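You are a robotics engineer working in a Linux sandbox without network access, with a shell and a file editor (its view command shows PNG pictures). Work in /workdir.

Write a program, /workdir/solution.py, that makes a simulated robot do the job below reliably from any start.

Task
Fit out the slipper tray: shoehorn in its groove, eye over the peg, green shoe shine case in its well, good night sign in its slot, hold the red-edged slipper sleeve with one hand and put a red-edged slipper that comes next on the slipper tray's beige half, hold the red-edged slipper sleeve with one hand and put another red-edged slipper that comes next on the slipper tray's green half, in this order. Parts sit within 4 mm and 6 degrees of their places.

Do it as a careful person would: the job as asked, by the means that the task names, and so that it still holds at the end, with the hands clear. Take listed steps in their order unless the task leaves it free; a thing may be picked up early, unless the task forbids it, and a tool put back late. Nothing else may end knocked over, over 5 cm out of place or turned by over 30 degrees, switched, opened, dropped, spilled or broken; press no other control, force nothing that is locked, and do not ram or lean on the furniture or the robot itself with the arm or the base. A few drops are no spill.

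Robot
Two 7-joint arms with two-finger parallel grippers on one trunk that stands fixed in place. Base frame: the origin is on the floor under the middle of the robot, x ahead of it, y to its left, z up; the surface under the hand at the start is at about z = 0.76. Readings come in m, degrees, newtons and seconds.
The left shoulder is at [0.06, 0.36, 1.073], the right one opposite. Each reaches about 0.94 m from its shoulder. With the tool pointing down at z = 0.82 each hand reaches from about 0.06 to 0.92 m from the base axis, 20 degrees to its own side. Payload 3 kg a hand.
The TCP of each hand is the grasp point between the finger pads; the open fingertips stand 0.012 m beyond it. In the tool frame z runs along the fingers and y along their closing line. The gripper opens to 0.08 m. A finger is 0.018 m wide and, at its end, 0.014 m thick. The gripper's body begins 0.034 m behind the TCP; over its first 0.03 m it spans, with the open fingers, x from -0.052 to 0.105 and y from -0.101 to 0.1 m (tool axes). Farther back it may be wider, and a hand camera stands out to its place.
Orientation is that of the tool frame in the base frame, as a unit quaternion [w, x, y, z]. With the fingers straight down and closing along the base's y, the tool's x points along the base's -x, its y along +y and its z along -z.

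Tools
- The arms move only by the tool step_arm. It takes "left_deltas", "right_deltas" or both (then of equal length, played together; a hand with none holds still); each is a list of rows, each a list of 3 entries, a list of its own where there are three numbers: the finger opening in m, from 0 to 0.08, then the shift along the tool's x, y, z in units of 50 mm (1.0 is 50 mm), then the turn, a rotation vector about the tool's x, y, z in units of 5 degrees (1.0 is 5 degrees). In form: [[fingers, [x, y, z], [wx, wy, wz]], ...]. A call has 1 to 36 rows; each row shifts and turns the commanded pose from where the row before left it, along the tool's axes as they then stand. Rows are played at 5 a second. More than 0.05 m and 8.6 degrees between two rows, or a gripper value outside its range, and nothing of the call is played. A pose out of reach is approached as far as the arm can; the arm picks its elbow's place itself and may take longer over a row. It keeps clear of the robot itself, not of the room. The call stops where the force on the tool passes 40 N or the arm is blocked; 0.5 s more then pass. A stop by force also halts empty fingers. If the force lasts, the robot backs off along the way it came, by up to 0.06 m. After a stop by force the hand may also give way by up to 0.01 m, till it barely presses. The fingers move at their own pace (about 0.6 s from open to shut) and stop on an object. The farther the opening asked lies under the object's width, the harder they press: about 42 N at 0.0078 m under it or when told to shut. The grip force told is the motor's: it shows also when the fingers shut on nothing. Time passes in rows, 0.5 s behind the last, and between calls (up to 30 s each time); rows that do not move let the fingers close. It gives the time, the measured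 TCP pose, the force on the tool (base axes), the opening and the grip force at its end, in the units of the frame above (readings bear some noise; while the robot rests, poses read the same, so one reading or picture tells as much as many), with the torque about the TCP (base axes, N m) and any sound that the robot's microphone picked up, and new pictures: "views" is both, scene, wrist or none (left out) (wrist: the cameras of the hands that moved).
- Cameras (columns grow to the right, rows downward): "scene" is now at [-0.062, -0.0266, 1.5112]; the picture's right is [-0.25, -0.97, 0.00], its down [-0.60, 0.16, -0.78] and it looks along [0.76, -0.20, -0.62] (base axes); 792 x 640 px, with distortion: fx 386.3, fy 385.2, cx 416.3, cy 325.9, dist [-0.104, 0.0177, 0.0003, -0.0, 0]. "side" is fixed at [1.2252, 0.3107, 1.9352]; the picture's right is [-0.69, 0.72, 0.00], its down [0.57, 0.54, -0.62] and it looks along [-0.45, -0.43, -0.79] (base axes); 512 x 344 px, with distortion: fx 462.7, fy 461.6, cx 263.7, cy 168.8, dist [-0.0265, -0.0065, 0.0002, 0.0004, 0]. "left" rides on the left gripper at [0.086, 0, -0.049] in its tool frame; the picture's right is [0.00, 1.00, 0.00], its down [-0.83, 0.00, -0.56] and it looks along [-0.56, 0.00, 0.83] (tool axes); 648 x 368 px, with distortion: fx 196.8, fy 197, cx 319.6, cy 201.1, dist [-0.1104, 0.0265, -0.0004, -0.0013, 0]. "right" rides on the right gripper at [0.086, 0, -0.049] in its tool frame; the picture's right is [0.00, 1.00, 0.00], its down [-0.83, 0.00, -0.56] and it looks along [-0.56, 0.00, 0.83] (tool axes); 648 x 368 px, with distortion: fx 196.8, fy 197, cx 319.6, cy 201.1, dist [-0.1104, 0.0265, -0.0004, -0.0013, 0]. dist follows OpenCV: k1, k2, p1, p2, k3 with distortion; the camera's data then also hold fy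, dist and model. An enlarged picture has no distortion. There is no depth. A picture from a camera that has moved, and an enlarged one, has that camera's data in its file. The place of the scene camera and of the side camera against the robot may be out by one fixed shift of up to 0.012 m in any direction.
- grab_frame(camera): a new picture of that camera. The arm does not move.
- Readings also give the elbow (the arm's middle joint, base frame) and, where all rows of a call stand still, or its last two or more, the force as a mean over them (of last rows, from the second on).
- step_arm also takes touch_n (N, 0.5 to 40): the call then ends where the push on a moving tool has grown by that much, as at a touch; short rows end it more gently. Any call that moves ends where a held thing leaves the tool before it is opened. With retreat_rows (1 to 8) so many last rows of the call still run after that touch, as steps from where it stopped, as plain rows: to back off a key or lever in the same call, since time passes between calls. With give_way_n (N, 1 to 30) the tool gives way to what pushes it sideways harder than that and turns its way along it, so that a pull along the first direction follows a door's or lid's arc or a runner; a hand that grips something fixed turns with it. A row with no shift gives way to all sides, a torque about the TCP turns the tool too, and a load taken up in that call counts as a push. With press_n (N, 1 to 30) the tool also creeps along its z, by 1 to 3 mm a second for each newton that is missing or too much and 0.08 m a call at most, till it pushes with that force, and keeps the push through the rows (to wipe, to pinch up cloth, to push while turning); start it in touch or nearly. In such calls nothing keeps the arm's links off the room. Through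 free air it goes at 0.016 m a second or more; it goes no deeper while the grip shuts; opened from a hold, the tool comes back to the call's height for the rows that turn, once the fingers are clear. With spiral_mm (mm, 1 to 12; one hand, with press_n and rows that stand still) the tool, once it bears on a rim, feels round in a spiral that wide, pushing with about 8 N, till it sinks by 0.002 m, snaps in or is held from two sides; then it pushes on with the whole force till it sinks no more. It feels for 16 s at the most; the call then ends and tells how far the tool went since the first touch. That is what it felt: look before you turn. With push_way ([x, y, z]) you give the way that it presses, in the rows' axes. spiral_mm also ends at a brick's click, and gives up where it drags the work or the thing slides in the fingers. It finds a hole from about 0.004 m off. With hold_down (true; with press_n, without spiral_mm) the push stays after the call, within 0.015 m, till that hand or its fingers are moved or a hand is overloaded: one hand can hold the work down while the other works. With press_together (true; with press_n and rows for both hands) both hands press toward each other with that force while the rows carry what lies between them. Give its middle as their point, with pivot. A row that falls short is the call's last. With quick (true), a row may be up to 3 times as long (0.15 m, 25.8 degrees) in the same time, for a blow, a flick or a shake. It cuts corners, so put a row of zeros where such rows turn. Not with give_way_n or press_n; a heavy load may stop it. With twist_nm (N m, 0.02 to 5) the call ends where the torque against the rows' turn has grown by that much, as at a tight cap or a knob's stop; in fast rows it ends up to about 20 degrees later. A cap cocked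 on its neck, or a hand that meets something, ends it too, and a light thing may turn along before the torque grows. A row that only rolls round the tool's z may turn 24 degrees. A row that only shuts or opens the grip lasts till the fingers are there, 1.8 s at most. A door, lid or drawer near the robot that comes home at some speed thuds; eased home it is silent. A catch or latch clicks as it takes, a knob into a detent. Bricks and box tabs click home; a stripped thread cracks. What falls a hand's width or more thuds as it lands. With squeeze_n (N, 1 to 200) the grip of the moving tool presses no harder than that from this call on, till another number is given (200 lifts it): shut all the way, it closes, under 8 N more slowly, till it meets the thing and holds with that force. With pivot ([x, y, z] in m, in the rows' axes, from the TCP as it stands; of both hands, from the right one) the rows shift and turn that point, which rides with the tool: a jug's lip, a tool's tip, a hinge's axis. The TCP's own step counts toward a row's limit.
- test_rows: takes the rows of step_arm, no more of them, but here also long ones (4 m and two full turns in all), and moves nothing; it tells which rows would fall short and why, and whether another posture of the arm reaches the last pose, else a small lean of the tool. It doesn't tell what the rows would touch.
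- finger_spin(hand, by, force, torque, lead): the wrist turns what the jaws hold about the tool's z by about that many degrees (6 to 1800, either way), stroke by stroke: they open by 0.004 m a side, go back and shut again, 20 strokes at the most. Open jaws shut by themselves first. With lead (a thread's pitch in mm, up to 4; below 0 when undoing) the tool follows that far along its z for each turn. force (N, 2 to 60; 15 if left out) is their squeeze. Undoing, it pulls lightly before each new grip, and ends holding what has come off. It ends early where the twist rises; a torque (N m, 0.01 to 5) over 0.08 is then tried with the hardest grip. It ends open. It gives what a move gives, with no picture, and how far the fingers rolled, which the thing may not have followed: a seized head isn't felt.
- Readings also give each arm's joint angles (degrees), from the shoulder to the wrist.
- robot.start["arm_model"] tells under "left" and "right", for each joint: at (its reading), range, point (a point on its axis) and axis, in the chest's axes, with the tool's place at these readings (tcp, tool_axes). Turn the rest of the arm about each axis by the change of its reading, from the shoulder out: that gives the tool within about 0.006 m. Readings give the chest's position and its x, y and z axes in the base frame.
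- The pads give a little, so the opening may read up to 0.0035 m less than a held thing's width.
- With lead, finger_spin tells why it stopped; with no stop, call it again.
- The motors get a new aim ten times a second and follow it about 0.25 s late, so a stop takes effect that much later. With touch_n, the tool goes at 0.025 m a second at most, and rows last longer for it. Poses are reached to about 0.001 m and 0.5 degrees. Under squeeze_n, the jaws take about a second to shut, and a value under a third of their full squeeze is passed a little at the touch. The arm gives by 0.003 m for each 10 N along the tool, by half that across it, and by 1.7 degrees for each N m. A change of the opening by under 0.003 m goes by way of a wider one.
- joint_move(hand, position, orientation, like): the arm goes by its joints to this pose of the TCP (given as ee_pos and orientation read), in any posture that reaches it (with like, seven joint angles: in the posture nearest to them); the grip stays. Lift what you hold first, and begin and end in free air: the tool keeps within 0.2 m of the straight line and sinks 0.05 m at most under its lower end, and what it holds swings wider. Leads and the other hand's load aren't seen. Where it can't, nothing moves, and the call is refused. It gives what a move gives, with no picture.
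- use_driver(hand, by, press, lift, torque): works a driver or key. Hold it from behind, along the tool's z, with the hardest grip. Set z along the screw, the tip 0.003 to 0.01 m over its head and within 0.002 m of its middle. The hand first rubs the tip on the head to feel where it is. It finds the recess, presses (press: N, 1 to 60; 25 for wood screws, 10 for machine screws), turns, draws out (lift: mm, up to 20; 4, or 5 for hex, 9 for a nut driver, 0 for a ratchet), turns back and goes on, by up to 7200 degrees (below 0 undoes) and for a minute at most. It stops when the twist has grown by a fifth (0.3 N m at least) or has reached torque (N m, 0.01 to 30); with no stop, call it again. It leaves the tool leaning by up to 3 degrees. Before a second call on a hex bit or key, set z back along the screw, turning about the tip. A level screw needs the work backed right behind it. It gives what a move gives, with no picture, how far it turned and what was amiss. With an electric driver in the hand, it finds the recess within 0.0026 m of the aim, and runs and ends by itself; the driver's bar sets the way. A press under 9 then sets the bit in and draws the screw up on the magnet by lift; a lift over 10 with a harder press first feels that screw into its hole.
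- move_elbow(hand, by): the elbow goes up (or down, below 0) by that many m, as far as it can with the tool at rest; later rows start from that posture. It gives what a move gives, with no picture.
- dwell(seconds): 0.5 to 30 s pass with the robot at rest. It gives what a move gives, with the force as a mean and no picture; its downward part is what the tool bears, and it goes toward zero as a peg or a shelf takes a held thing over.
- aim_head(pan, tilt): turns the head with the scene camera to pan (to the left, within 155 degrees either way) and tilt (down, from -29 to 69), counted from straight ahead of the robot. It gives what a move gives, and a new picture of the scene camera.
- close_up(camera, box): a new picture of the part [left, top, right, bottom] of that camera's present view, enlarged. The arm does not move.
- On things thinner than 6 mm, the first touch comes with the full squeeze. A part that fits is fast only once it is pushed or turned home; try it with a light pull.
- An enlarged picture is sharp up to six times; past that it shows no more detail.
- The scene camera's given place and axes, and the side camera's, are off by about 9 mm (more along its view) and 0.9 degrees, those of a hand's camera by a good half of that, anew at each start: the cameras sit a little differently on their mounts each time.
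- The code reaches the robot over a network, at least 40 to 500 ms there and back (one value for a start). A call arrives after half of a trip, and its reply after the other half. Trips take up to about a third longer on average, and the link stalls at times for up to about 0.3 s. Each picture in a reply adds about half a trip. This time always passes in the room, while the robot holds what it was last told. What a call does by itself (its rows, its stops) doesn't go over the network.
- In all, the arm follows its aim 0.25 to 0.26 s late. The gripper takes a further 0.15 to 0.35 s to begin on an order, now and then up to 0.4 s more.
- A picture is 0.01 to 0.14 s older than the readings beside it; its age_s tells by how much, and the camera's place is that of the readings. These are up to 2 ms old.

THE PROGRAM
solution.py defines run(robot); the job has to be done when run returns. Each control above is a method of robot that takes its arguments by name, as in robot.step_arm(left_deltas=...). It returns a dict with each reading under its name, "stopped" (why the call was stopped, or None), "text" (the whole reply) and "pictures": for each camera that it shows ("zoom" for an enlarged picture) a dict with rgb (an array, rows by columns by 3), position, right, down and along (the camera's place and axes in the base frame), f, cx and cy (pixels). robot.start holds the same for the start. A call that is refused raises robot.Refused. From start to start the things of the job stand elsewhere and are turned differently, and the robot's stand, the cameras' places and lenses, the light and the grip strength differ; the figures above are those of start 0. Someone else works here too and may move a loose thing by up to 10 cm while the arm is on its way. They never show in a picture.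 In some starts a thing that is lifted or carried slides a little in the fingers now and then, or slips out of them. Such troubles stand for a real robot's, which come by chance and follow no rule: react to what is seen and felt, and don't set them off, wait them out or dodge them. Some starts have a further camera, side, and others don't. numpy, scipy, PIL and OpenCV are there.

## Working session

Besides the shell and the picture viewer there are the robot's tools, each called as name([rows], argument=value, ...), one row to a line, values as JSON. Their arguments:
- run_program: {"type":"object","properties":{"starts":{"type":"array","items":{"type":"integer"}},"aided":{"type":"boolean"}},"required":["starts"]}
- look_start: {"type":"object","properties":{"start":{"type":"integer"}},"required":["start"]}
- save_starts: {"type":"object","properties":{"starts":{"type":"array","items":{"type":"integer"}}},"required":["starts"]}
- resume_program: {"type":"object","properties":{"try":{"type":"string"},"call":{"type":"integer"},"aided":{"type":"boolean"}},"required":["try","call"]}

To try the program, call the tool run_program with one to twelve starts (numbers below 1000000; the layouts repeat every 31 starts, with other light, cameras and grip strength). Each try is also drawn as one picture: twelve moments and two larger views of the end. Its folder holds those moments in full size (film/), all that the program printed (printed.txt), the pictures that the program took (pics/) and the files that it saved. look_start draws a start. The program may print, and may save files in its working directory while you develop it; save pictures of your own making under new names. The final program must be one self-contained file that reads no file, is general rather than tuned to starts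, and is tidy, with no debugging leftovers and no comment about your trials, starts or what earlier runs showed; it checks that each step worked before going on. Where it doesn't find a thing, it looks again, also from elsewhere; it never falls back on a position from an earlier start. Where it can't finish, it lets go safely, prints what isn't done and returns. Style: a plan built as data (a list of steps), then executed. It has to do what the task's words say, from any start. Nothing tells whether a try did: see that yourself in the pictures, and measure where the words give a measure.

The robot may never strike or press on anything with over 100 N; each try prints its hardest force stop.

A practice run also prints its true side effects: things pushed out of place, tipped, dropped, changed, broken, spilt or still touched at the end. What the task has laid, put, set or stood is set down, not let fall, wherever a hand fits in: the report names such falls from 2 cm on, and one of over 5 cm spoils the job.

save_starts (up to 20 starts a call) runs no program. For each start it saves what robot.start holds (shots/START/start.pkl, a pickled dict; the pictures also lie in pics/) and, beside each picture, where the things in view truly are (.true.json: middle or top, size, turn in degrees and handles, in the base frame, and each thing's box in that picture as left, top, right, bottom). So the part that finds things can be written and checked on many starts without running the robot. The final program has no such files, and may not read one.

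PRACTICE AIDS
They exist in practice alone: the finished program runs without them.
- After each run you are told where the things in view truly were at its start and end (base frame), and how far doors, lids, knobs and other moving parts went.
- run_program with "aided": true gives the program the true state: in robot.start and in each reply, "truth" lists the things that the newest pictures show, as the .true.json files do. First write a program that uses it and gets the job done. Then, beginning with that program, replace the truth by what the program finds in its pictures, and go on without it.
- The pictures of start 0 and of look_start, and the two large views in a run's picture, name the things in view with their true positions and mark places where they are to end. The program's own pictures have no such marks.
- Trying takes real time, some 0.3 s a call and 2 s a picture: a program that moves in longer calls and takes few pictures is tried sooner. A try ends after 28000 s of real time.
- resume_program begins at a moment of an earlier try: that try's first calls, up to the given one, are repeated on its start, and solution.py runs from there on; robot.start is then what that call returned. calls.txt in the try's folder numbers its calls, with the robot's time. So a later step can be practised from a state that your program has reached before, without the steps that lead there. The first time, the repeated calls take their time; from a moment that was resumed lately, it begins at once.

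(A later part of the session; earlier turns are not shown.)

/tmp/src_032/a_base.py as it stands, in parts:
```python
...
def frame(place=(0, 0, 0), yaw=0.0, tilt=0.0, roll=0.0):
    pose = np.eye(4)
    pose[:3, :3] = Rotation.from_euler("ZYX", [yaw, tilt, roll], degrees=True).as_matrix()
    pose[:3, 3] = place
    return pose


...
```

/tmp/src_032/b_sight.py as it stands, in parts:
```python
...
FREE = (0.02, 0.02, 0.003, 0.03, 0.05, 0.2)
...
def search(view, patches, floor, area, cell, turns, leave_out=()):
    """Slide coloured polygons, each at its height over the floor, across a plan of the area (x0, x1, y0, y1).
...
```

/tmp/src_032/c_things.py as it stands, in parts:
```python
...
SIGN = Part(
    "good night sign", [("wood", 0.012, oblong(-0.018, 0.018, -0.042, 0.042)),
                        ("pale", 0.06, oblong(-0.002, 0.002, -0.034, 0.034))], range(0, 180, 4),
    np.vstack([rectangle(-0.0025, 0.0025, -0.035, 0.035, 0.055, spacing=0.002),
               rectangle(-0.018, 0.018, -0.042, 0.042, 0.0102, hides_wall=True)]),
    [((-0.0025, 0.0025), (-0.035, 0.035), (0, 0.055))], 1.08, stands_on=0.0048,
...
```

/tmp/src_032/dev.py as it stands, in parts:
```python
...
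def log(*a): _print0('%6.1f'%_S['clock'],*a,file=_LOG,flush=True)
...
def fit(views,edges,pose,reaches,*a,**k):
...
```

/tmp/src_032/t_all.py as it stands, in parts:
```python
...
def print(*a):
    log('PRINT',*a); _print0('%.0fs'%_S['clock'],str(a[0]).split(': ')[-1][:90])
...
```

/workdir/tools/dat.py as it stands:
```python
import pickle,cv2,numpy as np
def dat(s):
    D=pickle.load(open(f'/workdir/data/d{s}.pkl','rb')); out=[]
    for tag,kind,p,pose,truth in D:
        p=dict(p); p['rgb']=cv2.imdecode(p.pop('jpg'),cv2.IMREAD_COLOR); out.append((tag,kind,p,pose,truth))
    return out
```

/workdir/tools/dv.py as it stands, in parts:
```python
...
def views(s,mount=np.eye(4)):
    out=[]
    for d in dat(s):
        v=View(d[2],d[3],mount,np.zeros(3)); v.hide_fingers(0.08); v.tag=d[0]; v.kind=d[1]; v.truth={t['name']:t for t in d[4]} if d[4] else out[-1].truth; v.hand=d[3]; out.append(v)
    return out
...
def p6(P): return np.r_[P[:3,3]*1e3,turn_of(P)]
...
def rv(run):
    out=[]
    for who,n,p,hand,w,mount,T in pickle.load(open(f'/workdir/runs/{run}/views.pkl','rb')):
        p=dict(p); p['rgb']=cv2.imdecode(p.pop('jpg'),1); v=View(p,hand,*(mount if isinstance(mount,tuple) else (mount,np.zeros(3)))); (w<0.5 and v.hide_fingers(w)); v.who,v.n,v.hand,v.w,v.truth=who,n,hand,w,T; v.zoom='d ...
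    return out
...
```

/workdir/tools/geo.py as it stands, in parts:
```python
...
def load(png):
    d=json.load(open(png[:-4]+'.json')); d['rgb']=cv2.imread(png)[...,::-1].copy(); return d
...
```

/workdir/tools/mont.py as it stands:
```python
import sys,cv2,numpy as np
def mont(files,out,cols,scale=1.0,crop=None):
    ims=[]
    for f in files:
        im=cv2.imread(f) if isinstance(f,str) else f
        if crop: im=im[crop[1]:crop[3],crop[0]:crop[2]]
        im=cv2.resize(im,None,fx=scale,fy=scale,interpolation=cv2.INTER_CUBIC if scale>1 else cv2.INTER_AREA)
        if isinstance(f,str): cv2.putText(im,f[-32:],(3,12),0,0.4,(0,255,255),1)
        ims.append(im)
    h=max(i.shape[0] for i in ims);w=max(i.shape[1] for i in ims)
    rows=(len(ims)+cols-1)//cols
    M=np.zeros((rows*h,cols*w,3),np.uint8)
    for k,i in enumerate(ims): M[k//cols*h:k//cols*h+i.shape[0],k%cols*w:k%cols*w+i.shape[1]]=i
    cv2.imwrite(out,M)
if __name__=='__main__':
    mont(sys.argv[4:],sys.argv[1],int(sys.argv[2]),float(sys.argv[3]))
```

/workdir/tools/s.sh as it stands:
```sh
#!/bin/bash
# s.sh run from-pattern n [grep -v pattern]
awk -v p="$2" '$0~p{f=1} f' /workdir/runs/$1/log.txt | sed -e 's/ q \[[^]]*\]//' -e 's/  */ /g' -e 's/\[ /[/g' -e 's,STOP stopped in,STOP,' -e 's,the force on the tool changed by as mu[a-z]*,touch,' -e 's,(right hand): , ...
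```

View /workdir/runs/032_start34/film.png

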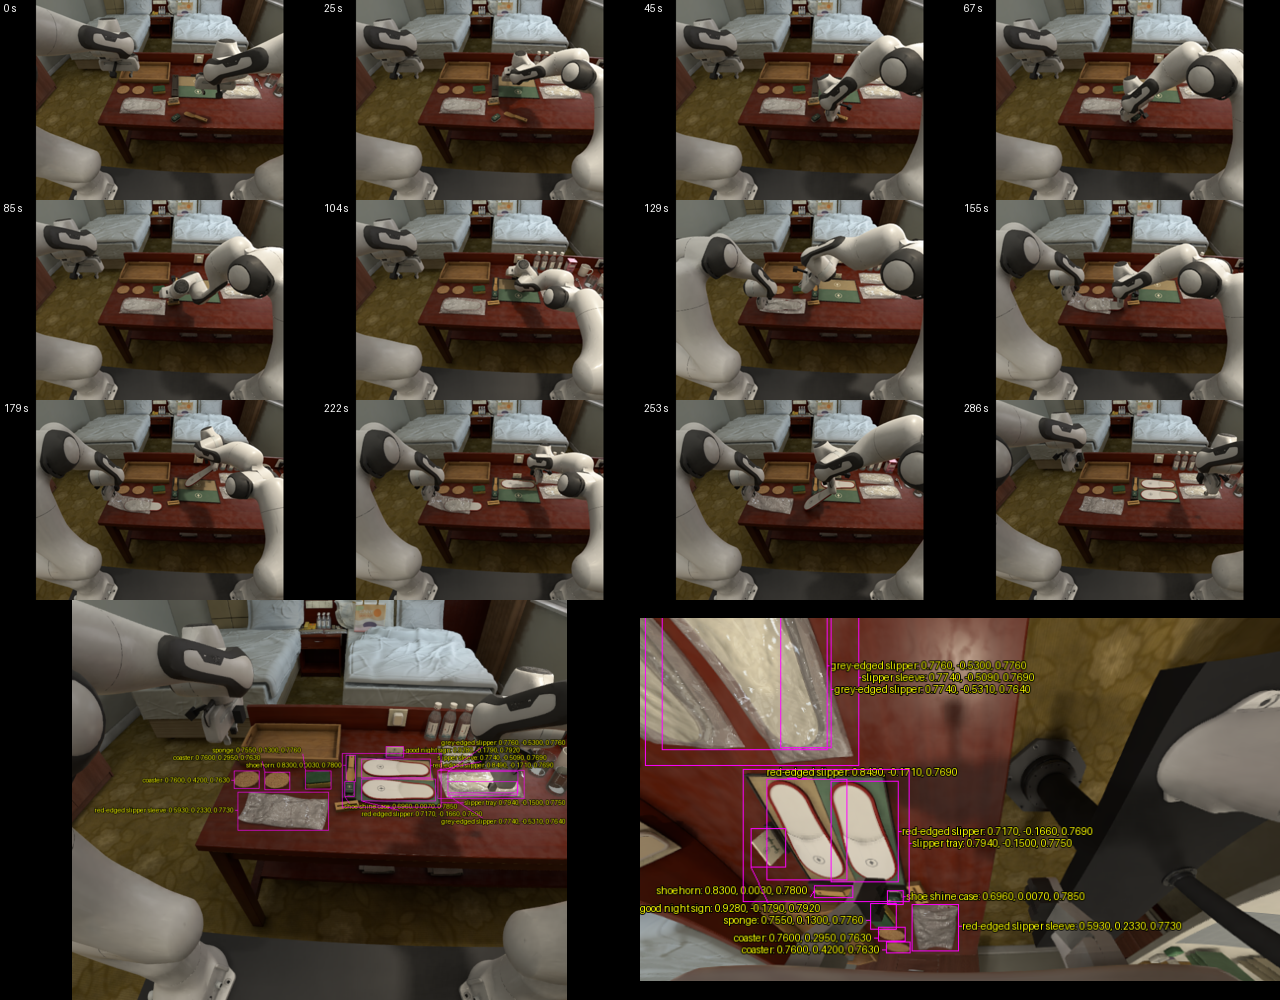

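```bash
cd /workdir && cat > tools/creep.py <<'EOF'
import re,sys,glob,numpy as np
R=[]
for f in sorted(glob.glob('runs/%s_start*/log.txt'%sys.argv[1])):
    w0=None
    for l in open(f):
        m=re.search(r' w[-\d.]+/([\d.]+) g-?\d+/(\d+)',l)
        if 'grip<pinch_heel' in l: w0=float(m[1]); g0=int(m[2]); carried=False; w1=None
        if 'draw_out' in l and m and w0 and w1 is None: w1=float(m[1]); carried=True
        if 'feel<put_down' in l: w2=float(m[1])
        if 'grip<put_down' in l: rel=True
        if re.search(r'fit (>|<genexpr>) #',l) and w0 and 'rel' in dir() and rel:
            c=[float(x) for x in re.search(r'change \[([^]]*)\]',l)[1].split()]
            print(f.split('/')[1][4:],'carried' if carried else 'short  ','g',g0,'w0 %.1f dw %.1f'%(w0,w0-w2),'along %.1f side %.1f yaw %.1f'%(c[0],c[1],c[5])); R.append((carried,w0-w2,c[0],g0,w0)); rel=False; w0=None
R=np.array(R,float)
for k in (1,0):
    S=R[R[:,0]==k]
    if len(S)>2:
        p=np.polyfit(S[:,1],S[:,2],1); print(k,p,'res',np.std(S[:,2]-np.polyval(p,S[:,1])),'mean',S[:,2].mean(),S[:,2].std())
p=np.polyfit(R[:,1],R[:,2],1); print('all',p,np.std(R[:,2]-np.polyval(p,R[:,1])))
EOF
python3 tools/creep.py 032
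```

```text
start31 carried g 13 w0 73.6 dw 3.7 along 4.5 side -1.2 yaw 2.9
start31 short   g 11 w0 72.9 dw 0.6 along 2.5 side 0.2 yaw 0.2
start31 carried g 12 w0 68.9 dw 0.9 along 4.5 side 0.5 yaw -0.0
start31 short   g 12 w0 74.1 dw 0.5 along 1.0 side 0.4 yaw 0.0
start33 carried g 17 w0 71.0 dw 1.7 along 3.9 side 0.3 yaw 0.3
start33 carried g 17 w0 70.7 dw 4.1 along 4.8 side -0.1 yaw 0.5
start33 short   g 17 w0 71.2 dw 0.4 along 1.8 side 0.1 yaw 0.2
start34 carried g 16 w0 70.8 dw 3.7 along 5.2 side -0.2 yaw 1.4
start34 short   g 17 w0 71.6 dw 1.5 along 2.3 side -0.2 yaw 0.4
start34 carried g 15 w0 72.2 dw 2.6 along 3.4 side -0.2 yaw 0.2
start38 carried g 19 w0 69.2 dw 0.7 along 4.2 side -0.3 yaw 0.2
start38 carried g 20 w0 68.5 dw 3.5 along 5.0 side -0.3 yaw 0.5
start38 short   g 20 w0 71.2 dw 0.2 along 1.3 side -0.7 yaw 0.2
start44 carried g 17 w0 70.8 dw 4.8 along 4.3 side -0.0 yaw 0.9
start44 short   g 17 w0 70.9 dw 0.2 along 1.6 side 0.0 yaw -0.2
start44 carried g 17 w0 70.9 dw 4.8 along 4.7 side -0.3 yaw 0.3
start44 short   g 17 w0 71.3 dw 1.3 along 1.6 side -0.2 yaw -0.0
start47 carried g 10 w0 74.2 dw 6.3 along 6.7 side -0.5 yaw 0.8
start47 short   g 11 w0 69.1 dw 0.1 along 4.9 side -0.1 yaw 0.2
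start47 short   g 11 w0 73.4 dw 0.2 along 2.2 side -0.1 yaw 0.6
start47 short   g 12 w0 74.2 dw 0.0 along 0.6 side -0.7 yaw 1.2
start49 carried g 21 w0 68.3 dw 0.6 along 4.2 side 0.5 yaw -0.1
start49 short   g 21 w0 68.9 dw 0.4 along 2.3 side 0.7 yaw -0.4
start49 carried g 21 w0 68.2 dw 0.6 along 4.0 side -0.1 yaw 0.7
start51 carried g 15 w0 71.1 dw 2.1 along 4.1 side -0.6 yaw 0.3
start51 short   g 16 w0 71.9 dw 1.3 along 2.8 side 0.1 yaw -0.1
start51 carried g 16 w0 71.5 dw 1.7 along 3.0 side -0.6 yaw 0.9
start52 carried g 13 w0 72.7 dw 3.4 along 6.1 side -1.0 yaw 2.2
start52 short   g 13 w0 73.1 dw 0.0 along 1.8 side 0.0 yaw -0.1
start52 carried g 13 w0 73.5 dw 2.5 along 3.4 side -0.2 yaw 0.8
start56 carried g 11 w0 73.1 dw 3.0 along 4.0 side -0.5 yaw 1.7
start56 short   g 11 w0 73.6 dw 0.5 along 1.6 side -0.4 yaw 0.1
start56 carried g 11 w0 73.7 dw 6.1 along 5.8 side -0.2 yaw 0.6
start56 short   g 11 w0 74.1 dw 0.8 along 1.1 side -0.1 yaw 0.2
start59 carried g 18 w0 69.9 dw 1.5 along 3.9 side 0.2 yaw 0.2
start59 short   g 17 w0 70.9 dw 0.5 along 2.5 side -0.0 yaw 0.2
start59 carried g 18 w0 71.7 dw 1.3 along 2.1 side -0.0 yaw 0.2
1 [0.40395148 3.22497579] res 0.7513149915891264 mean 4.371428571428571 1.0151907431108496
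0 [0.09145767 1.94516312] res 0.9539933141522038 mean 1.9937500000000001 0.9549010092674528
all [0.66600085 2.11744167] 1.0141817025047328
```

```bash
cd /workdir && W=190 tools/s.sh 032_start42 "== put the good night" 48 "spot"; grep -m3 "test" runs/032_start42/log.txt | cut -c1-250
```

```text
86.3 == put the good night sign in its slot
93.8 #59 move<travel<locate r 27 [616.7 -167.5 855.1 208.4 40. 0.2] F [0.4, 0.3, 0.7] w80.1/80.0 g0/0 
93.8 fit fits #61 share 0.86 change [0.3 0. 0. -0. -0.2 0. ] at [617.5 -167.9 765.1 0.1 -0.2 28.4]
95.8 #62 move<pick<fit_part r 1 [617.7 -168.1 838.4 208.2 40.2 -0. ] F [0.7, -0.4, -1.2] w80.1/80.0 g0/0 
98.3 #63 feel<pick<fit_part r 9 [618. -167.7 805. 208.2 40.3 -0.1] F [0.7, 0.7, -1.1] w80.1/80.0 g0/0 
100.4 #64 grip<pick<fit_part r 2 [618. -167.7 804.9 208.2 40.2 -0.2] F [-0.3, -0.3, -0.4] w80.1/69.3 g0/34 
101.8 #65 move<nudge<pick r 3 [617.7 -167.7 820.6 208.2 40.2 -0.2] F [0.8, -0.5, -0.8] w80.1/69.3 g0/34 
105.4 #66 move<travel<insert r 12 [921.6 -325.8 839.1 179.2 40.1 -0.2] F [-0.4, 0.3, 0.5] w80.1/69.3 g0/34 
105.4 fit > #68 share 0.97 change [0.2 0.2 -0.5 -0.1 -0.3 -0.1] at [921.4 -326. 839.6 169. -1. 61.2]
105.4 fit fits #68 share 0.79 change [-0.7 -0.3 0.2 -0. -0. -0. ] at [787.3 -324.9 760.4 -0. -0. -0.8]
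108.3 #69 move<shift_over<insert r 6 [932. -326.9 819.9 179.1 40.1 -0.2] F [-0.2, -0.1, 0.7] w80.1/69.3 g0/34 
109.3 #70 move<nudge<trim r 1 [932.1 -326.6 818.3 179.2 40.1 -0.2] F [0.3, 0.2, -0.7] w80.1/69.3 g0/34 
112.4 #71 feel<insert<fit_part r 10 [932. -326.3 804.7 179.2 40.1 -0.2] F [-0.6, -0.2, 0.1] w80.1/69.3 g0/34 STOP row 10 touch 
114.0 #72 grip<let_go<insert r 2 [932. -326.3 804.7 179.2 40.1 -0.2] F [0.4, -0.1, -0.9] w80.1/78.6 g0/0 
115.4 #73 move<nudge<let_go r 3 [932.2 -326.4 844. 179.1 40.2 -0.2] F [0.5, -1.2, -0.4] w80.1/78.6 g0/0 
115.4 fit is_seated #75 share 0.39 change [1.9 -3.5 -7. 0.1 -3.9 -9.1] at [933.2 -330.3 758.2 0.1 -3.9 -9.9]
115.4 fit fits #75 share 1.00 change [-0.2 0.2 0.1 0. -0. 0. ] at [787.1 -324.6 760.3 0. -0. -0.8]
115.4 PRINT put the good night sign in its slot: the good night sign does not lie right in its seat
117.4 #76 move<regroup<carry_out r 1 [931.7 -326. 849.8 179.1 40.2 -0.2] F [-1.3, 1.3, -0.8] w80.1/78.6 g0/0 
118.9 #78 move<travel<locate r 2 [929.7 -331.3 847.8 169.4 44.4 -1.1] F [-0.3, -0.3, -0.3] w80.1/78.6 g0/0 
118.9 fit fits #80 share 0.49 change [1.6 1.6 -0. 0. -3.7 4.8] at [931.3 -328.8 758.1 -0.3 -3.6 -5.1]
118.9 fit fits #80 share 0.41 change [-6.9 1. -0. 0. 5.2 4.1] at [931.4 -329.4 757.7 -0.6 -3.7 -5.8]
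118.9 fit fits #80 share 0.21 change [0.9 0.8 -0. 0. -1.1 0.5] at [922.1 -328. 758.6 0.7 7.9 -9.4]
118.9 fit fits #80 share 0.60 change [5.2 -0.5 0.1 0. -6.2 -2.9] at [931.5 -325.7 758. 0.1 -6.2 -0.8]
118.9 fit fits #80 share 0.59 change [-3. -0.3 0.1 0. 2.4 -3. ] at [931.9 -325.5 758.2 0.4 -6.6 -0.9]
118.9 fit fits #80 share 0.36 change [1.3 -2.9 0. -0. -2. -2.7] at [919.1 -328.6 758.4 -0.3 6.9 -0.6]
118.9 fit fits #80 share 0.25 change [-3.3 -6.1 0. 0. 4.1 0.3] at [948.3 -319.2 759.6 0.4 4.1 -9.7]
118.9 fit fits #80 share 0.25 change [2.4 3.4 -0. -0. -1.9 1.3] at [963.9 -312.4 760.6 -1.1 -10.9 -8.6]
118.9 fit fits #80 share 0.28 change [3.9 -1.5 -0. -0. -3.4 0.2] at [947.7 -314.5 759.7 0.5 5.6 -9.7]
118.9 fit fits #80 share 0.22 change [-0.6 2.9 0. 0. -2.6 1.4] at [946.9 -356.6 759.4 -0.4 -2.6 -14.5]
118.9 fit fits #80 share 0.28 change [2.5 2.4 0. -0. -5.5 3.5] at [957.9 -360.2 760.5 -2.3 -14.3 -12.3]
118.9 fit fits #80 share 0.29 change [-3.3 1.5 -0. 0. -0.1 1.6] at [935.7 -354.8 760.6 1.4 8.8 -14.3]
128.2 #81 move<travel<survey r 21 [659.9 -199.6 1053.6 -0.3 21.9 0.1] F [1.2, -0.5, -0.6] w80.1/78.6 g0/0 
136.3 #84 move<travel<locate r 26 [618.4 -167.8 855.1 208.5 40.3 0.1] F [-0.8, -0.5, 0.2] w80.1/78.6 g0/0 
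136.3 fit fits #86 share 0.37 change [8.8 1.9 0. 0. -12.8 -0.2] at [624.8 -161.9 765.1 3.2 -12.5 28.1]
136.3 fit fits #86 share 0.34 change [1.2 0.7 0. 0. -4.7 -0.2] at [626.2 -162.4 765.9 3.4 -13.4 28.1]
136.3 fit fits #86 share 0.34 change [2.8 1.8 0. -0. -5.7 -0.2] at [611.9 -168.9 765.3 -0.8 3.2 28.3]
136.3 fit fits #86 share 0.32 change [-3.2 0.8 0. 0. 0.8 -0.3] at [629.7 -137.6 765. -0.2 0.8 28.2]
136.3 fit fits #86 share 0.42 change [-8.2 -3.9 0. 0. 5.8 -0.2] at [635.3 -140. 764.4 0.8 -3.1 28.2]
136.3 fit fits #86 share 0.28 change [-2.2 -0.2 0. 0. -0.4 0. ] at [623.6 -142.1 766.1 -2.1 8.4 28.4]
136.3 fit fits #86 share 0.36 change [1. -7.7 0. 0. -2.7 -5.9] at [634.4 -165.1 765.1 0.8 -2.6 28.5]
136.3 fit fits #86 share 0.34 change [-2.2 -3.1 -0. -0. 0.9 -6.3] at [636.3 -158.2 765.4 2.9 -7.6 28.1]
136.3 fit fits #86 share 0.35 change [-0.6 0.2 -0. -0. -0.2 -5.9] at [621.6 -164.4 765.8 -3.1 8.4 28.4]
136.3 fit fits #86 share 0.31 change [1.7 5. -0. -0. -3.3 5.9] at [630.9 -157.5 765. 0.6 -3.3 28.3]
136.3 fit fits #86 share 0.28 change [-0.7 3.9 -0. -0. -0.8 6.2] at [637. -156.2 765.6 1.4 -9.8 28.6]
136.3 fit fits #86 share 0.21 change [-4.4 4.7 -0. -0. 0.3 4.9] at [617.4 -163.5 766.4 -1.4 9.3 27.2]
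136.3 fit > #86 share 0.38 change [8.7 2.8 3.6 2.4 -11.4 -1.1] at [624.2 -161.1 768.6 5.1 -10.6 27.2]
136.3 fit > #86 share 0.31 change [-3.2 1.4 -0. 0.1 0.8 -0.2] at [629.5 -137.2 765. -0.1 0.8 28.2]
```

```bash
cd /workdir && python3 tools/mont.py /tmp/m.png 2 1.0 runs/032_start42/v075_0.jpg runs/032_start42/v075_1.jpg runs/032_start42/v080_1.jpg runs/032_start44/$(grep "fit is_seated" runs/032_start44/log.txt | tail -1 | sed 's/.*#\([0-9]*\).*/\1/' | xargs printf "v%03d_1.jpg"); grep -h "fit is_seated" runs/032_start*/log.txt | sed 's/  */ /g' | cut -c1-90 | awk '{printf "%s\n",$0}' | head -40; python3 - <<'EOF'
import pickle
V=pickle.load(open('/workdir/runs/032_start42/views.pkl','rb'))
for v in V:
    if v[1] in(75,80): print(v[0],v[1],v[-1].get('good night sign'))
EOF
```

```text
 86.1 fit is_seated #45 share 1.00 change [-0.3 -0.2 0.1 -0.2 0.5 -0. ] at [ 895.4 -148.1 
 114.8 fit is_seated #63 share 0.81 change [ 0.4 0. 0. -0.4 0. -0.1] at [ 698.8 -143.7 771
 145.8 fit is_seated #81 share 0.95 change [-1. -0.7 0.1 -0.1 -0.1 0. ] at [ 930.7 -327.6 
 60.5 fit is_seated #40 share 1.00 change [-0. 0.5 0.3 0.1 0.8 -0.1] at [898.4 -97.2 772.5
 84.0 fit is_seated #57 share 0.81 change [ 0. 0.2 -0.3 0.4 -0.3 -0.2] at [701.1 -94.3 772
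 117.3 fit is_seated #80 share 0.89 change [-0.3 -0.2 0.5 -0.1 -0.1 0.1] at [ 935.4 -276.5
 56.2 fit is_seated #40 share 1.00 change [-0.2 0.5 0.6 0.3 0.8 0.2] at [890.7 0.2 772.3 0
 80.8 fit is_seated #61 share 0.82 change [-0.1 0.9 0.3 0.2 0.4 0.8] at [693.5 5.6 772.1 0
 105.0 fit is_seated #80 share 0.84 change [-0.1 -0.3 0.8 -0. -0.1 -0.2] at [ 925.9 -179.3
 91.0 fit is_seated #59 share 1.00 change [0.8 0.4 1.5 0.3 0.3 0.4] at [886.3 -1.1 773.2 0
 116.0 fit is_seated #76 share 0.81 change [ 0.2 0.6 0. -0. -0.2 -0. ] at [689.1 7.3 771.7
 147.7 fit is_seated #98 share 0.86 change [ 0.8 -0.7 0.3 -0.1 -0.2 0.3] at [ 918.8 -181.4
 60.5 fit is_seated #40 share 1.00 change [ 0.2 1.2 -0.1 0.5 0.4 0.4] at [ 894. -146.8 772
 86.3 fit is_seated #57 share 0.81 change [ 0.4 -0.4 0.4 -0.3 0. -0.1] at [ 697.4 -145.8 7
 115.4 fit is_seated #75 share 0.39 change [ 1.9 -3.5 -7. 0.1 -3.9 -9.1] at [ 933.2 -330.3
 93.8 fit is_seated #71 share 1.00 change [-0.7 -0.1 -0.4 0.2 0.5 0.3] at [ 891.7 -149.3 7
 114.1 fit is_seated #88 share 0.87 change [-0. 0.7 0.6 0.7 -0.2 -0.2] at [ 695.7 -142.8 7
 138.3 fit is_seated #109 share 0.92 change [ 0.1 -0.4 0.3 0. -0.2 -0.1] at [ 928.7 -327.6
 79.6 fit is_seated #64 share 1.00 change [-0.1 1. -0.1 0.3 0.3 0. ] at [891.9 2.7 771.6 0
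 104.8 fit is_seated #82 share 0.87 change [ 0.5 0.4 -0.4 0.9 -0. 0.2] at [694.9 7.8 771.3
 138.2 fit is_seated #111 share 0.93 change [-0.2 0. 0.4 0.1 -0. 0.1] at [ 926.5 -177.3 76
 83.6 fit is_seated #57 share 1.00 change [-1.6 0.5 -0.3 0.1 0.8 -0.3] at [899. -96.6 772.
 112.8 fit is_seated #75 share 0.82 change [-0.1 0.2 0.3 -0.1 0.1 0.1] at [703.1 -94.4 772
 141.8 fit is_seated #93 share 0.96 change [ 0.2 0.3 0.3 -0.1 -0. -0.2] at [ 937.7 -275.4 
 72.9 fit is_seated #52 share 1.00 change [-1.1 0.8 0.2 0.4 1.2 0.5] at [889.6 2. 772. 0.4
 90.7 fit is_seated #69 share 0.86 change [ 0.2 1. 0.1 -0.1 2.1 -0.3] at [693.5 6. 771.9 -
 116.5 fit is_seated #92 share 0.86 change [-0.3 -0.3 0.8 -0. -0. 0.3] at [ 926.7 -178.3 7
 96.3 fit is_seated #69 share 1.00 change [ 0.6 -0.1 0.2 0.2 0.8 0.3] at [886.9 -94.7 771.
 118.6 fit is_seated #87 share 0.77 change [ 1.1 -0.8 0.4 -0.4 -0.1 -0.4] at [690.9 -94.8 
 143.9 fit is_seated #104 share 0.92 change [-0.5 -0.4 0.4 -0. -0.2 0.1] at [ 925.7 -272.9
 65.8 fit is_seated #42 share 1.00 change [-0.3 -0.4 -0.1 -0.1 -0. -0.1] at [ 897.2 -149.8
 97.3 fit is_seated #61 share 0.87 change [ 0.3 0.6 0. 0. -0.4 -0.7] at [ 701.3 -144. 771.
 128.0 fit is_seated #80 share 0.91 change [-0. -0.1 0.6 -0.3 -0.2 0.3] at [ 933.2 -328.6 
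 61.6 fit is_seated #44 share 1.00 change [-0.2 -1.1 0.8 -0.2 0.6 -0.2] at [890.2 -0.4 772
 84.5 fit is_seated #63 share 0.84 change [-0.1 0.6 -0.1 0.6 0.5 1.2] at [693.5 6.6 771.8 
 111.0 fit is_seated #84 share 0.88 change [-0.8 -0.2 0.3 -0.1 -0.2 0.1] at [ 924.7 -178.7
is_seated 75 {'name': 'good night sign', 'centre': [0.93, -0.326, 0.793], 'size': [0.07, 0.005, 0.055], 'yaw': -91.0, 'tilt': 4, 'foot_top_z': [0.765, 0.82]}
is_seated 75 {'name': 'good night sign', 'centre': [0.93, -0.326, 0.793], 'size': [0.07, 0.005, 0.055], 'yaw': -91.0, 'tilt': 4, 'foot_top_z': [0.765, 0.82]}
locate 80 {'name': 'good night sign', 'centre': [0.93, -0.326, 0.793], 'size': [0.07, 0.005, 0.055], 'yaw': -91.0, 'tilt': 4, 'foot_top_z': [0.765, 0.82]}
locate 80 {'name': 'good night sign', 'centre': [0.93, -0.326, 0.793], 'size': [0.07, 0.005, 0.055], 'yaw': -91.0, 'tilt': 4, 'foot_top_z': [0.765, 0.82]}
```

View /tmp/m.png

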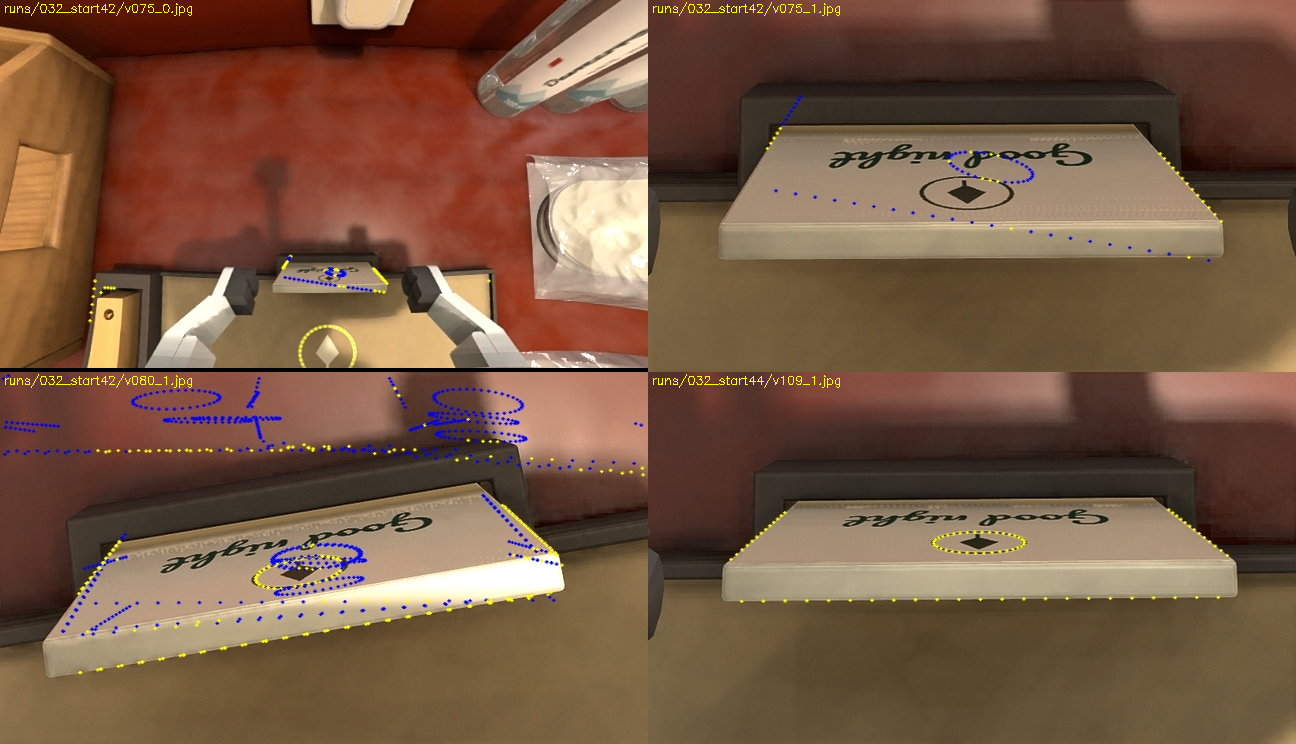

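```bash
cd /workdir && W=150 tools/s.sh 032_start38 "== put the shoehorn" 44 "spot|fit >"; echo; W=170 tools/s.sh 032_start44 "move<travel<locate" 22 "spot"; echo;  W=170 tools/s.sh 032_start47 "338.9 PEEK" 12 "spot|SLEEVE"; cat tools/dv.py
```

```text
15.7 == put the shoehorn in its groove, eye over the peg
25.4 #12 move<travel<draw_tray r 2 [790.2 -140.4 825. 180.2 12.1 0.1] F [0.2, -0.2, 0.2] w80.1/0.0 g0/16 
25.4 fit fits #13 share 0.92 change [-0.2 -0. 0.1 -0. -0. -0. ] at [825.1 -174.2 759.8 -0. -0. 0. ]
26.8 #14 move<draw_tray<fit_part r 1 [789.3 -140.4 784. 180.2 11.9 0.1] F [0.2, -0.9, -0.5] w80.1/0.0 g0/16 
28.7 #15 feel<draw_tray<fit_part r 5 [790.1 -141. 778.7 180.2 11.9 0.1] F [-0.7, 0.3, 0.1] w80.1/0.0 g0/16 STOP row 5 touch 
29.8 #16 press<draw_tray<fit_part r 2 [790.2 -141. 778.7 180.2 12.1 0.1] F [-2.3, -0.9, 6.2] w80.1/0.0 g0/17 
31.7 #17 press<draw_tray<fit_part r 6 [746. -140.7 778.7 180.2 12.2 0.1] F [-0.8, -0.6, 5.2] w80.1/0.0 g0/17 
32.8 #18 move<nudge<draw_tray r 2 [745.4 -142.1 855.7 180.1 11.9 0.1] F [0.7, 0.6, -0.7] w80.1/0.0 g0/16 
32.8 fit fits #19 share 0.63 change [-0.9 0.4 0.1 -0. -0. -0.7] at [784.1 -173.8 759.8 -0. -0. -0.7]
32.8 fit fits #19 share 0.63 change [-0.9 0.4 0.2 -0. -0. -0.8] at [784.2 -173.8 759.8 -0. -0. -0.8]
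32.8 fit fits #19 share 0.94 change [-0.5 0.3 0.1 -0. -0. -0.8] at [792.5 -173.9 759.8 -0. -0. -0.8]
34.8 #20 move<travel<draw_tray r 1 [758.2 -141.1 823.6 179. 11.9 -0.3] F [0.2, -0.8, 0.6] w80.1/0.0 g0/17 
34.8 fit fits #21 share 0.94 change [0.1 -0.1 0. -0. -0. -0. ] at [792.6 -174. 759.7 -0. -0. -0.8]
36.0 #22 move<draw_tray<fit_part r 1 [760. -140.3 784.5 179. 12.1 -0.4] F [0.8, -0.4, 0.3] w80.1/0.0 g0/16 
37.7 #23 feel<draw_tray<fit_part r 5 [758.7 -140. 778.9 179.2 12.1 -0.3] F [-0.5, -0.3, 0.4] w80.1/0.0 g0/16 STOP row 5 touch 
38.8 #24 press<draw_tray<fit_part r 2 [758.7 -140. 778.9 179.2 12.1 -0.3] F [-1.9, -1.3, 6.6] w80.1/0.0 g0/17 
40.1 #25 press<draw_tray<fit_part r 3 [740.9 -139.8 778.8 179. 12.3 -0.5] F [2.4, 0.1, 3.5] w80.1/0.0 g0/16 
41.4 #26 move<nudge<draw_tray r 2 [739.7 -139.3 855. 179. 12.1 -0.4] F [0.9, -0.1, -0.7] w80.1/0.0 g0/16 
41.4 fit fits #27 share 0.60 change [-4.3 -1.1 0.1 0. -0. -1.3] at [780.3 -175. 759.8 0. -0. -2.1]
41.4 fit fits #27 share 0.79 change [-9.5 -1.1 0.1 -0. -0. -1.5] at [775.1 -174.9 759.8 -0. -0. -2.4]
48.3 #29 move<travel<locate r 25 [614.4 -100.9 835.8 -23.7 12. -0.2] F [0.8, -0.2, -1.1] w80.1/73.8 g0/0 
48.3 fit fits #31 share 0.23 change [-1. -3. 0. -0. -0. 9.1] at [616.6 -103.6 759.7 0. -0. 75.6]
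48.3 fit fits #31 share 0.73 change [0.5 0.3 0. -0. 0. 1. ] at [619.1 -94.4 759.7 -0. -0. 73.5]
51.2 #33 move<travel<locate r 2 [619.3 -94.4 836.5 -16.2 24. -0. ] F [-0.1, 0.5, 0.7] w80.1/73.8 g0/0 
51.2 fit fits #35 share 0.84 change [0.1 0.2 0. 0. 0. 0.4] at [618.9 -94.2 759.8 -0. 0. 73.9]
57.8 #37 move<travel<locate r 25 [625.3 21.9 853.5 182.7 39.8 0.5] F [-0.5, 0.1, -0.5] w80.1/79.8 g0/0 
57.8 fit fits #39 share 0.74 change [3.9 -0.2 0.1 -0. -0.5 -4.6] at [629.5 21.5 764.6 0. -0.5 -2.1]
66.7 #41 move<travel<locate r 36 [523.1 -64.7 829.6 -96.8 24.9 -0.2] F [-0.8, -0.2, 0.4] w80.1/36.4 g0/0 
66.7 fit fits #43 share 1.00 change [-0.9 -0.7 0. -0. 0. -0.1] at [529.6 -11.5 759.7 -0. 0. 83.3]
68.3 #44 move<pick<fit_part r 1 [524. -66.1 794.8 -96.7 25. -0.1] F [0.6, -0.1, 0.3] w80.1/36.4 g0/0 
69.8 #45 feel<pick<fit_part r 4 [523.2 -65.6 778.8 -96.8 24.9 -0.3] F [-0.1, 0.0, 0.2] w80.1/36.4 g0/0 
71.2 #46 grip<pick<fit_part r 2 [523.1 -65.6 778.9 -96.8 24.9 -0.3] F [-0.5, -0.3, 0.4] w80.1/21.5 g0/21 
72.6 #47 move<nudge<pick r 3 [523.4 -65.2 794.8 -96.6 24.8 -0.3] F [0.1, -0.3, -0.6] w80.1/21.5 g0/21 
80.5 #48 move<travel<insert r 36 [832. -0.3 830.8 176.8 25.1 -0.5] F [-0.1, 0.1, -0.3] w80.1/21.5 g0/21 
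81.6 #49 move<travel<insert r 2 [831.8 -0. 818.3 177.4 25.1 -0.5] F [-0.3, 0.6, -0.8] w80.1/21.5 g0/21 
81.6 fit fits #51 share 0.99 change [-0.9 -0. 0. -0. -0. -0. ] at [774.2 -174.9 759.7 -0. -0. -2.4]
83.7 #52 move<shift_over<insert r 3 [830.7 0.7 809.9 177.9 26.2 -0.6] F [0.1, -0.2, -0.3] w80.1/21.5 g0/21 
84.6 #53 move<nudge<trim r 1 [830.9 0.6 807.7 177.8 26.1 -0.5] F [0.0, 0.2, -0.1] w80.1/21.5 g0/21 
85.5 #54 move<nudge<trim r 1 [830.9 1.7 809. 177.8 26.1 -0.5] F [-0.5, -0.1, 0.6] w80.1/21.5 g0/21 
88.0 #55 feel<insert<fit_part r 9 [831.5 1.3 796.6 177.8 26.1 -0.5] F [0.6, 0.7, 0.1] w80.1/21.5 g0/20 
89.7 #56 grip<let_go<insert r 2 [831.6 1.2 796.8 178. 26.2 -0.1] F [-1.5, -0.5, 0.2] w80.1/30.7 g0/0 
91.0 #57 move<nudge<let_go r 3 [831.1 1.3 836.5 178. 26.1 -0.1] F [-0.2, 0.8, -0.6] w80.1/30.7 g0/0 
91.0 fit is_seated #59 share 1.00 change [0.8 0.4 1.5 0.3 0.3 0.4] at [886.3 -1.1 773.2 0.4 0.3 -2. ]
91.0 fit fits #59 share 0.99 change [-0. 0.1 0.2 0. -0. -0. ] at [774.1 -174.8 759.9 0. -0. -2.4]

35.1 #21 move<travel<locate r 11 [613.3 -301.6 833.7 97.3 24.2 0.1] F [0.1, 0.4, -0.2] w80.0/74.4 g0/0 
35.1 fit fits #23 share 0.79 change [3.5 2.9 0.1 0. -0. -4.9] at [617.5 -298.1 759.8 0. -0. 2.7]
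38.4 #25 move<travel<locate r 10 [629. -165.6 853.6 173.2 40. 0.1] F [-0.7, 0.5, 0.3] w80.0/79.9 g0/0 
38.4 fit fits #27 share 0.79 change [1.7 -0.3 0.2 0. -0.3 1.1] at [631.8 -166.5 764.7 -0. -0.3 -6.1]
46.4 #29 move<travel<locate r 33 [538.8 -209.7 826.1 -74.4 -0.3 7.8] F [-0.2, 0.8, 0.8] w80.0/35.9 g0/0 
46.4 fit fits #31 share 1.00 change [0.9 -0.4 -0.1 -0. -0. -0.4] at [554.4 -264.8 759.6 -0. -0. -74.8]
47.6 #32 move<pick<fit_part r 1 [540.3 -210.6 795.4 -75. -0.2 7.8] F [-0.6, 0.0, 0.2] w80.0/35.9 g0/0 
49.6 #33 feel<pick<fit_part r 5 [539.4 -210.9 776.9 -75. -0.2 7.7] F [0.2, -0.1, -0.5] w80.0/35.9 g0/0 STOP row 5 touch 
49.6 PRINT put the shoehorn in its groove, eye over the peg: the fingers met something on their way down to the shoehorn
51.0 #34 move<regroup<carry_out r 4 [539.4 -211.5 848.5 -75. -0.2 7.7] F [0.9, -0.3, -1.2] w80.0/35.9 g0/0 
52.1 #36 move<travel<locate r 1 [539.2 -211.1 825.3 -74.5 0.1 8.1] F [-0.4, 1.1, -0.7] w80.0/35.9 g0/0 
52.1 fit fits #38 share 1.00 change [0.4 0.3 -0. -0. -0. 0. ] at [554.8 -265.1 759.6 -0. -0. -74.8]
53.3 #39 move<pick<fit_part r 1 [541.1 -210.8 795.6 -74.5 0. 8.2] F [0.0, 0.1, -0.5] w80.0/35.9 g0/0 
55.4 #40 feel<pick<fit_part r 5 [541. -211.1 776.7 -74.7 -0. 8.1] F [0.8, 0.0, -0.6] w80.0/35.6 g0/0 STOP row 5 touch 
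55.4 PRINT put the shoehorn in its groove, eye over the peg: the fingers met something on their way down to the shoehorn
56.8 #41 move<regroup<carry_out r 4 [541. -210.6 849.1 -74.7 -0. 8.1] F [-0.1, 0.1, -0.4] w80.0/35.7 g0/0 
57.9 #43 move<travel<locate r 1 [539.3 -210.6 827.4 -74.6 0. 8.2] F [0.0, 1.0, -0.1] w80.0/35.7 g0/0 
57.9 fit fits #45 share 1.00 change [-0.1 -0.2 -0. -0. -0. -0. ] at [554.6 -265. 759.6 -0. -0. -74.8]
59.1 #46 move<pick<fit_part r 1 [540. -210.5 796.1 -75.1 0.1 7.7] F [0.0, -0.2, 0.7] w80.0/35.7 g0/0 
60.8 #47 feel<pick<fit_part r 5 [540. -210.7 777.1 -75. 0. 7.8] F [-0.7, 0.3, -0.2] w80.0/35.7 g0/0 
62.2 #48 grip<pick<fit_part r 2 [539.9 -210.7 776.9 -75. 0.1 7.7] F [0.3, -0.8, -0.7] w80.0/21.1 g0/37 
63.4 #49 move<nudge<pick r 3 [539.7 -211.1 792.7 -75.1 0.1 7.7] F [-0.2, 0.6, -0.7] w80.0/21.1 g0/37 

338.9 PEEK out [589.8 -106.1 951.3 90.2 20.1 0.1] w72.7 station [122.4 134.6 1.4 40.1]
338.9 SLIP heel [846. -303. 768.] toe [850.5 -57. 770. ] yaw 89.0 roll 0
338.9 SLIP heel [589.5 -109. 947. ] toe [590. 67. 774.5] yaw 89.8 roll 0
338.9 ROUTE [[122, 180, 0, 40], [-30, 180, 0, 40], [-30, 0, 0, 40]]
344.3 #223 move<lead<_bth r 21 [698.5 -261.6 948.5 88.6 20. 0.4] F [1.1, 0.4, -1.7] w1.9/47.9 g5/0 STOP row 21 the held thing left the tool; the comm 
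344.3 PRINT green half: the right arm did not arrive: stopped in row 21 the held thing left the tool; the commanded pose is now the measured one
345.9 #224 grip<regroup<carry_out r 3 [698.3 -262.5 949.5 88.7 20. 0.5] F [0.1, -0.3, -0.6] w1.9/62.1 g5/0 
346.8 #225 move<regroup<carry_out r 1 [698.3 -262.4 949.4 88.7 20. 0.5] F [0.0, 0.2, -0.3] w1.9/62.1 g4/0 
352.3 #226 move<travel<find_heel r 24 [695.1 -381.3 873.8 -91.3 29.9 -0.1] F [0.7, -0.3, 0.8] w1.9/0.0 g5/0 
352.3 fit > #228 share 0.86 change [1.6 1.1 0.4 -0. -6.2 0.5] at [690.1 -294.1 763.3 5.8 -4.3 107. ]
352.3 -- find_heel heel [690.1 -294.1 763.3 0. 0. 107.1]
352.3 SLIP heel [846. -303. 768.] toe [851. -57. 770.] yaw 88.8 roll 0
import sys; sys.path.insert(0,'/workdir/tools')
import glob,os,time
for f in ['a_base','b_sight','c_things']:
    if os.path.exists(f'/workdir/src/{f}.py'): exec(compile(open(f'/workdir/src/{f}.py').read(),f,'exec'))
from dat import dat
from mont import mont
np.set_printoptions(suppress=True,precision=2,linewidth=200)
SS=(6,7,9,10,11,16,21,25,26,30)
def views(s,mount=np.eye(4)):
    out=[]
    for d in dat(s):
        v=View(d[2],d[3],mount,np.zeros(3)); v.hide_fingers(0.08); v.tag=d[0]; v.kind=d[1]; v.truth={t['name']:t for t in d[4]} if d[4] else out[-1].truth; v.hand=d[3]; out.append(v)
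    return out
def drawv(v,items,gain=1.0,scale=1):
    im=np.clip(v.picture['rgb'][...,::-1]*float(gain),0,255).astype(np.uint8).copy(); im[v.clear==0]//=2
    im=cv2.resize(im,None,fx=scale,fy=scale,interpolation=cv2.INTER_CUBIC)
    for E,pose in items:
        sg=v.edges(E,pose,0.0008); m=abs(v.misses(sg,pose))
        if not len(m): continue
        for u,k in zip((v.pixels(carry(pose,sg[0]))+0.5)*scale-0.5,m):
            cv2.circle(im,(int(round(u[0]*16)),int(round(u[1]*16))),14,(0,255,255) if k<2.5 else (0,0,255),-1,cv2.LINE_AA,4)
    return im
def p6(P): return np.r_[P[:3,3]*1e3,turn_of(P)]
import pickle
def rv(run):
    out=[]
    for who,n,p,hand,w,mount,T in pickle.load(open(f'/workdir/runs/{run}/views.pkl','rb')):
        p=dict(p); p['rgb']=cv2.imdecode(p.pop('jpg'),1); v=View(p,hand,*(mount if isinstance(mount,tuple) else (mount,np.zeros(3)))); (w<0.5 and v.hide_fingers(w)); v.who,v.n,v.hand,v.w,v.truth=who,n,hand,w,T; v.zoom='dist' not in p; out.append(v)
    return out
def wire(v,items,gain=1.4):
    im=np.clip(v.picture['rgb'][...,::-1]*float(gain),0,255).astype(np.uint8).copy()
    for pts,col in items:
        for u in v.pixels(pts):
            if abs(u).max()<3000: cv2.circle(im,(int(round(u[0]*16)),int(round(u[1]*16))),14,col,-1,cv2.LINE_AA,4)
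    return im
```

```bash
cd /workdir && python3 - <<'EOF'
import re,glob
for f in sorted(glob.glob('runs/032_start*/log.txt')):
    L=open(f).read().split('== put the shoe shine')[0].splitlines(); out=[]; last=None; x0=None
    for i,l in enumerate(L):
        m=re.search(r'fit fits .*share ([\d.]+).* at \[([^]]*)\]',l)
        if m and float(m[1])>0.62 and float(m[2].split()[0])>760 and abs(float(m[2].split()[2])-760)<1.5: last=[float(x) for x in m[2].split()]
        if 'press<draw_tray' in l:
            x=float(re.search(r' r \d+ \[ *([-\d.]+)',l)[1])
            if x0 is None: x0=x; t0=last[0]
            else: pend=(x0-x,t0); x0=None
        if ('move<travel' in l) and 'pend' in dir() and pend: out.append('hand %.1f tray %.1f (%.1f°)'%(pend[0],pend[1]-last[0],last[5])); pend=None
    print(f.split('/')[1],out)
EOF
cat > tools/t22.py <<'EOF'
exec(open('/workdir/tools/dv.py').read())
V=rv('032_start42'); vs=[v for v in V if v.n==75]
seat=frame((0.7871,-0.3246,0.7603),-0.8)@SIGN.seat
for lean in (0,-4,4,-8,8):
    P,sh=fit(vs,SIGN.near_edges,seat@frame(tilt=lean),(0.005,0.003,0.0015,0.001),FREE); print(lean,round(sh,2),p6(inv(seat)@P))
EOF
python3 tools/t22.py
```

```text
032_start31 ['hand 41.3 tray 30.7 (-0.4°)', 'hand 19.0 tray 7.0 (-1.2°)']
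032_start33 ['hand 37.5 tray 33.4 (-0.9°)']
032_start34 ['hand 43.2 tray 43.2 (-1.5°)']
032_start38 ['hand 44.2 tray 32.6 (-0.8°)', 'hand 17.8 tray 17.5 (-2.4°)']
032_start42 ['hand 41.9 tray 37.6 (-0.7°)']
032_start44 ['hand 41.6 tray 41.7 (-1.6°)']
032_start47 ['hand 44.1 tray 28.7 (-0.9°)', 'hand 21.9 tray 9.9 (-1.5°)', 'hand 15.9 tray 4.7 (-1.7°)']
032_start49 ['hand 37.1 tray 19.9 (-0.3°)', 'hand 25.0 tray 11.3 (-0.8°)']
032_start51 ['hand 41.8 tray 42.1 (-0.9°)']
032_start52 ['hand 39.3 tray 15.9 (-0.4°)', 'hand 28.6 tray 11.7 (-0.6°)', 'hand 15.9 tray 15.2 (-0.2°)']
032_start56 ['hand 43.6 tray 36.6 (-1.2°)']
032_start59 ['hand 43.3 tray 43.4 (-1.4°)']
0 0.46 [ 1.04 -2.01 -2.79  0.16 -3.97 -5.21]
-4 0.95 [ 0.21  0.15 -0.04 -0.15 -4.18  0.17]
4 0.38 [-4.84  3.25 -7.85  6.44  7.19  0.18]
-8 0.95 [ 0.22  0.15 -0.05 -0.16 -4.19  0.17]
8 0.31 [-7.72  1.33  1.89  1.72 19.13 -0.12]
```

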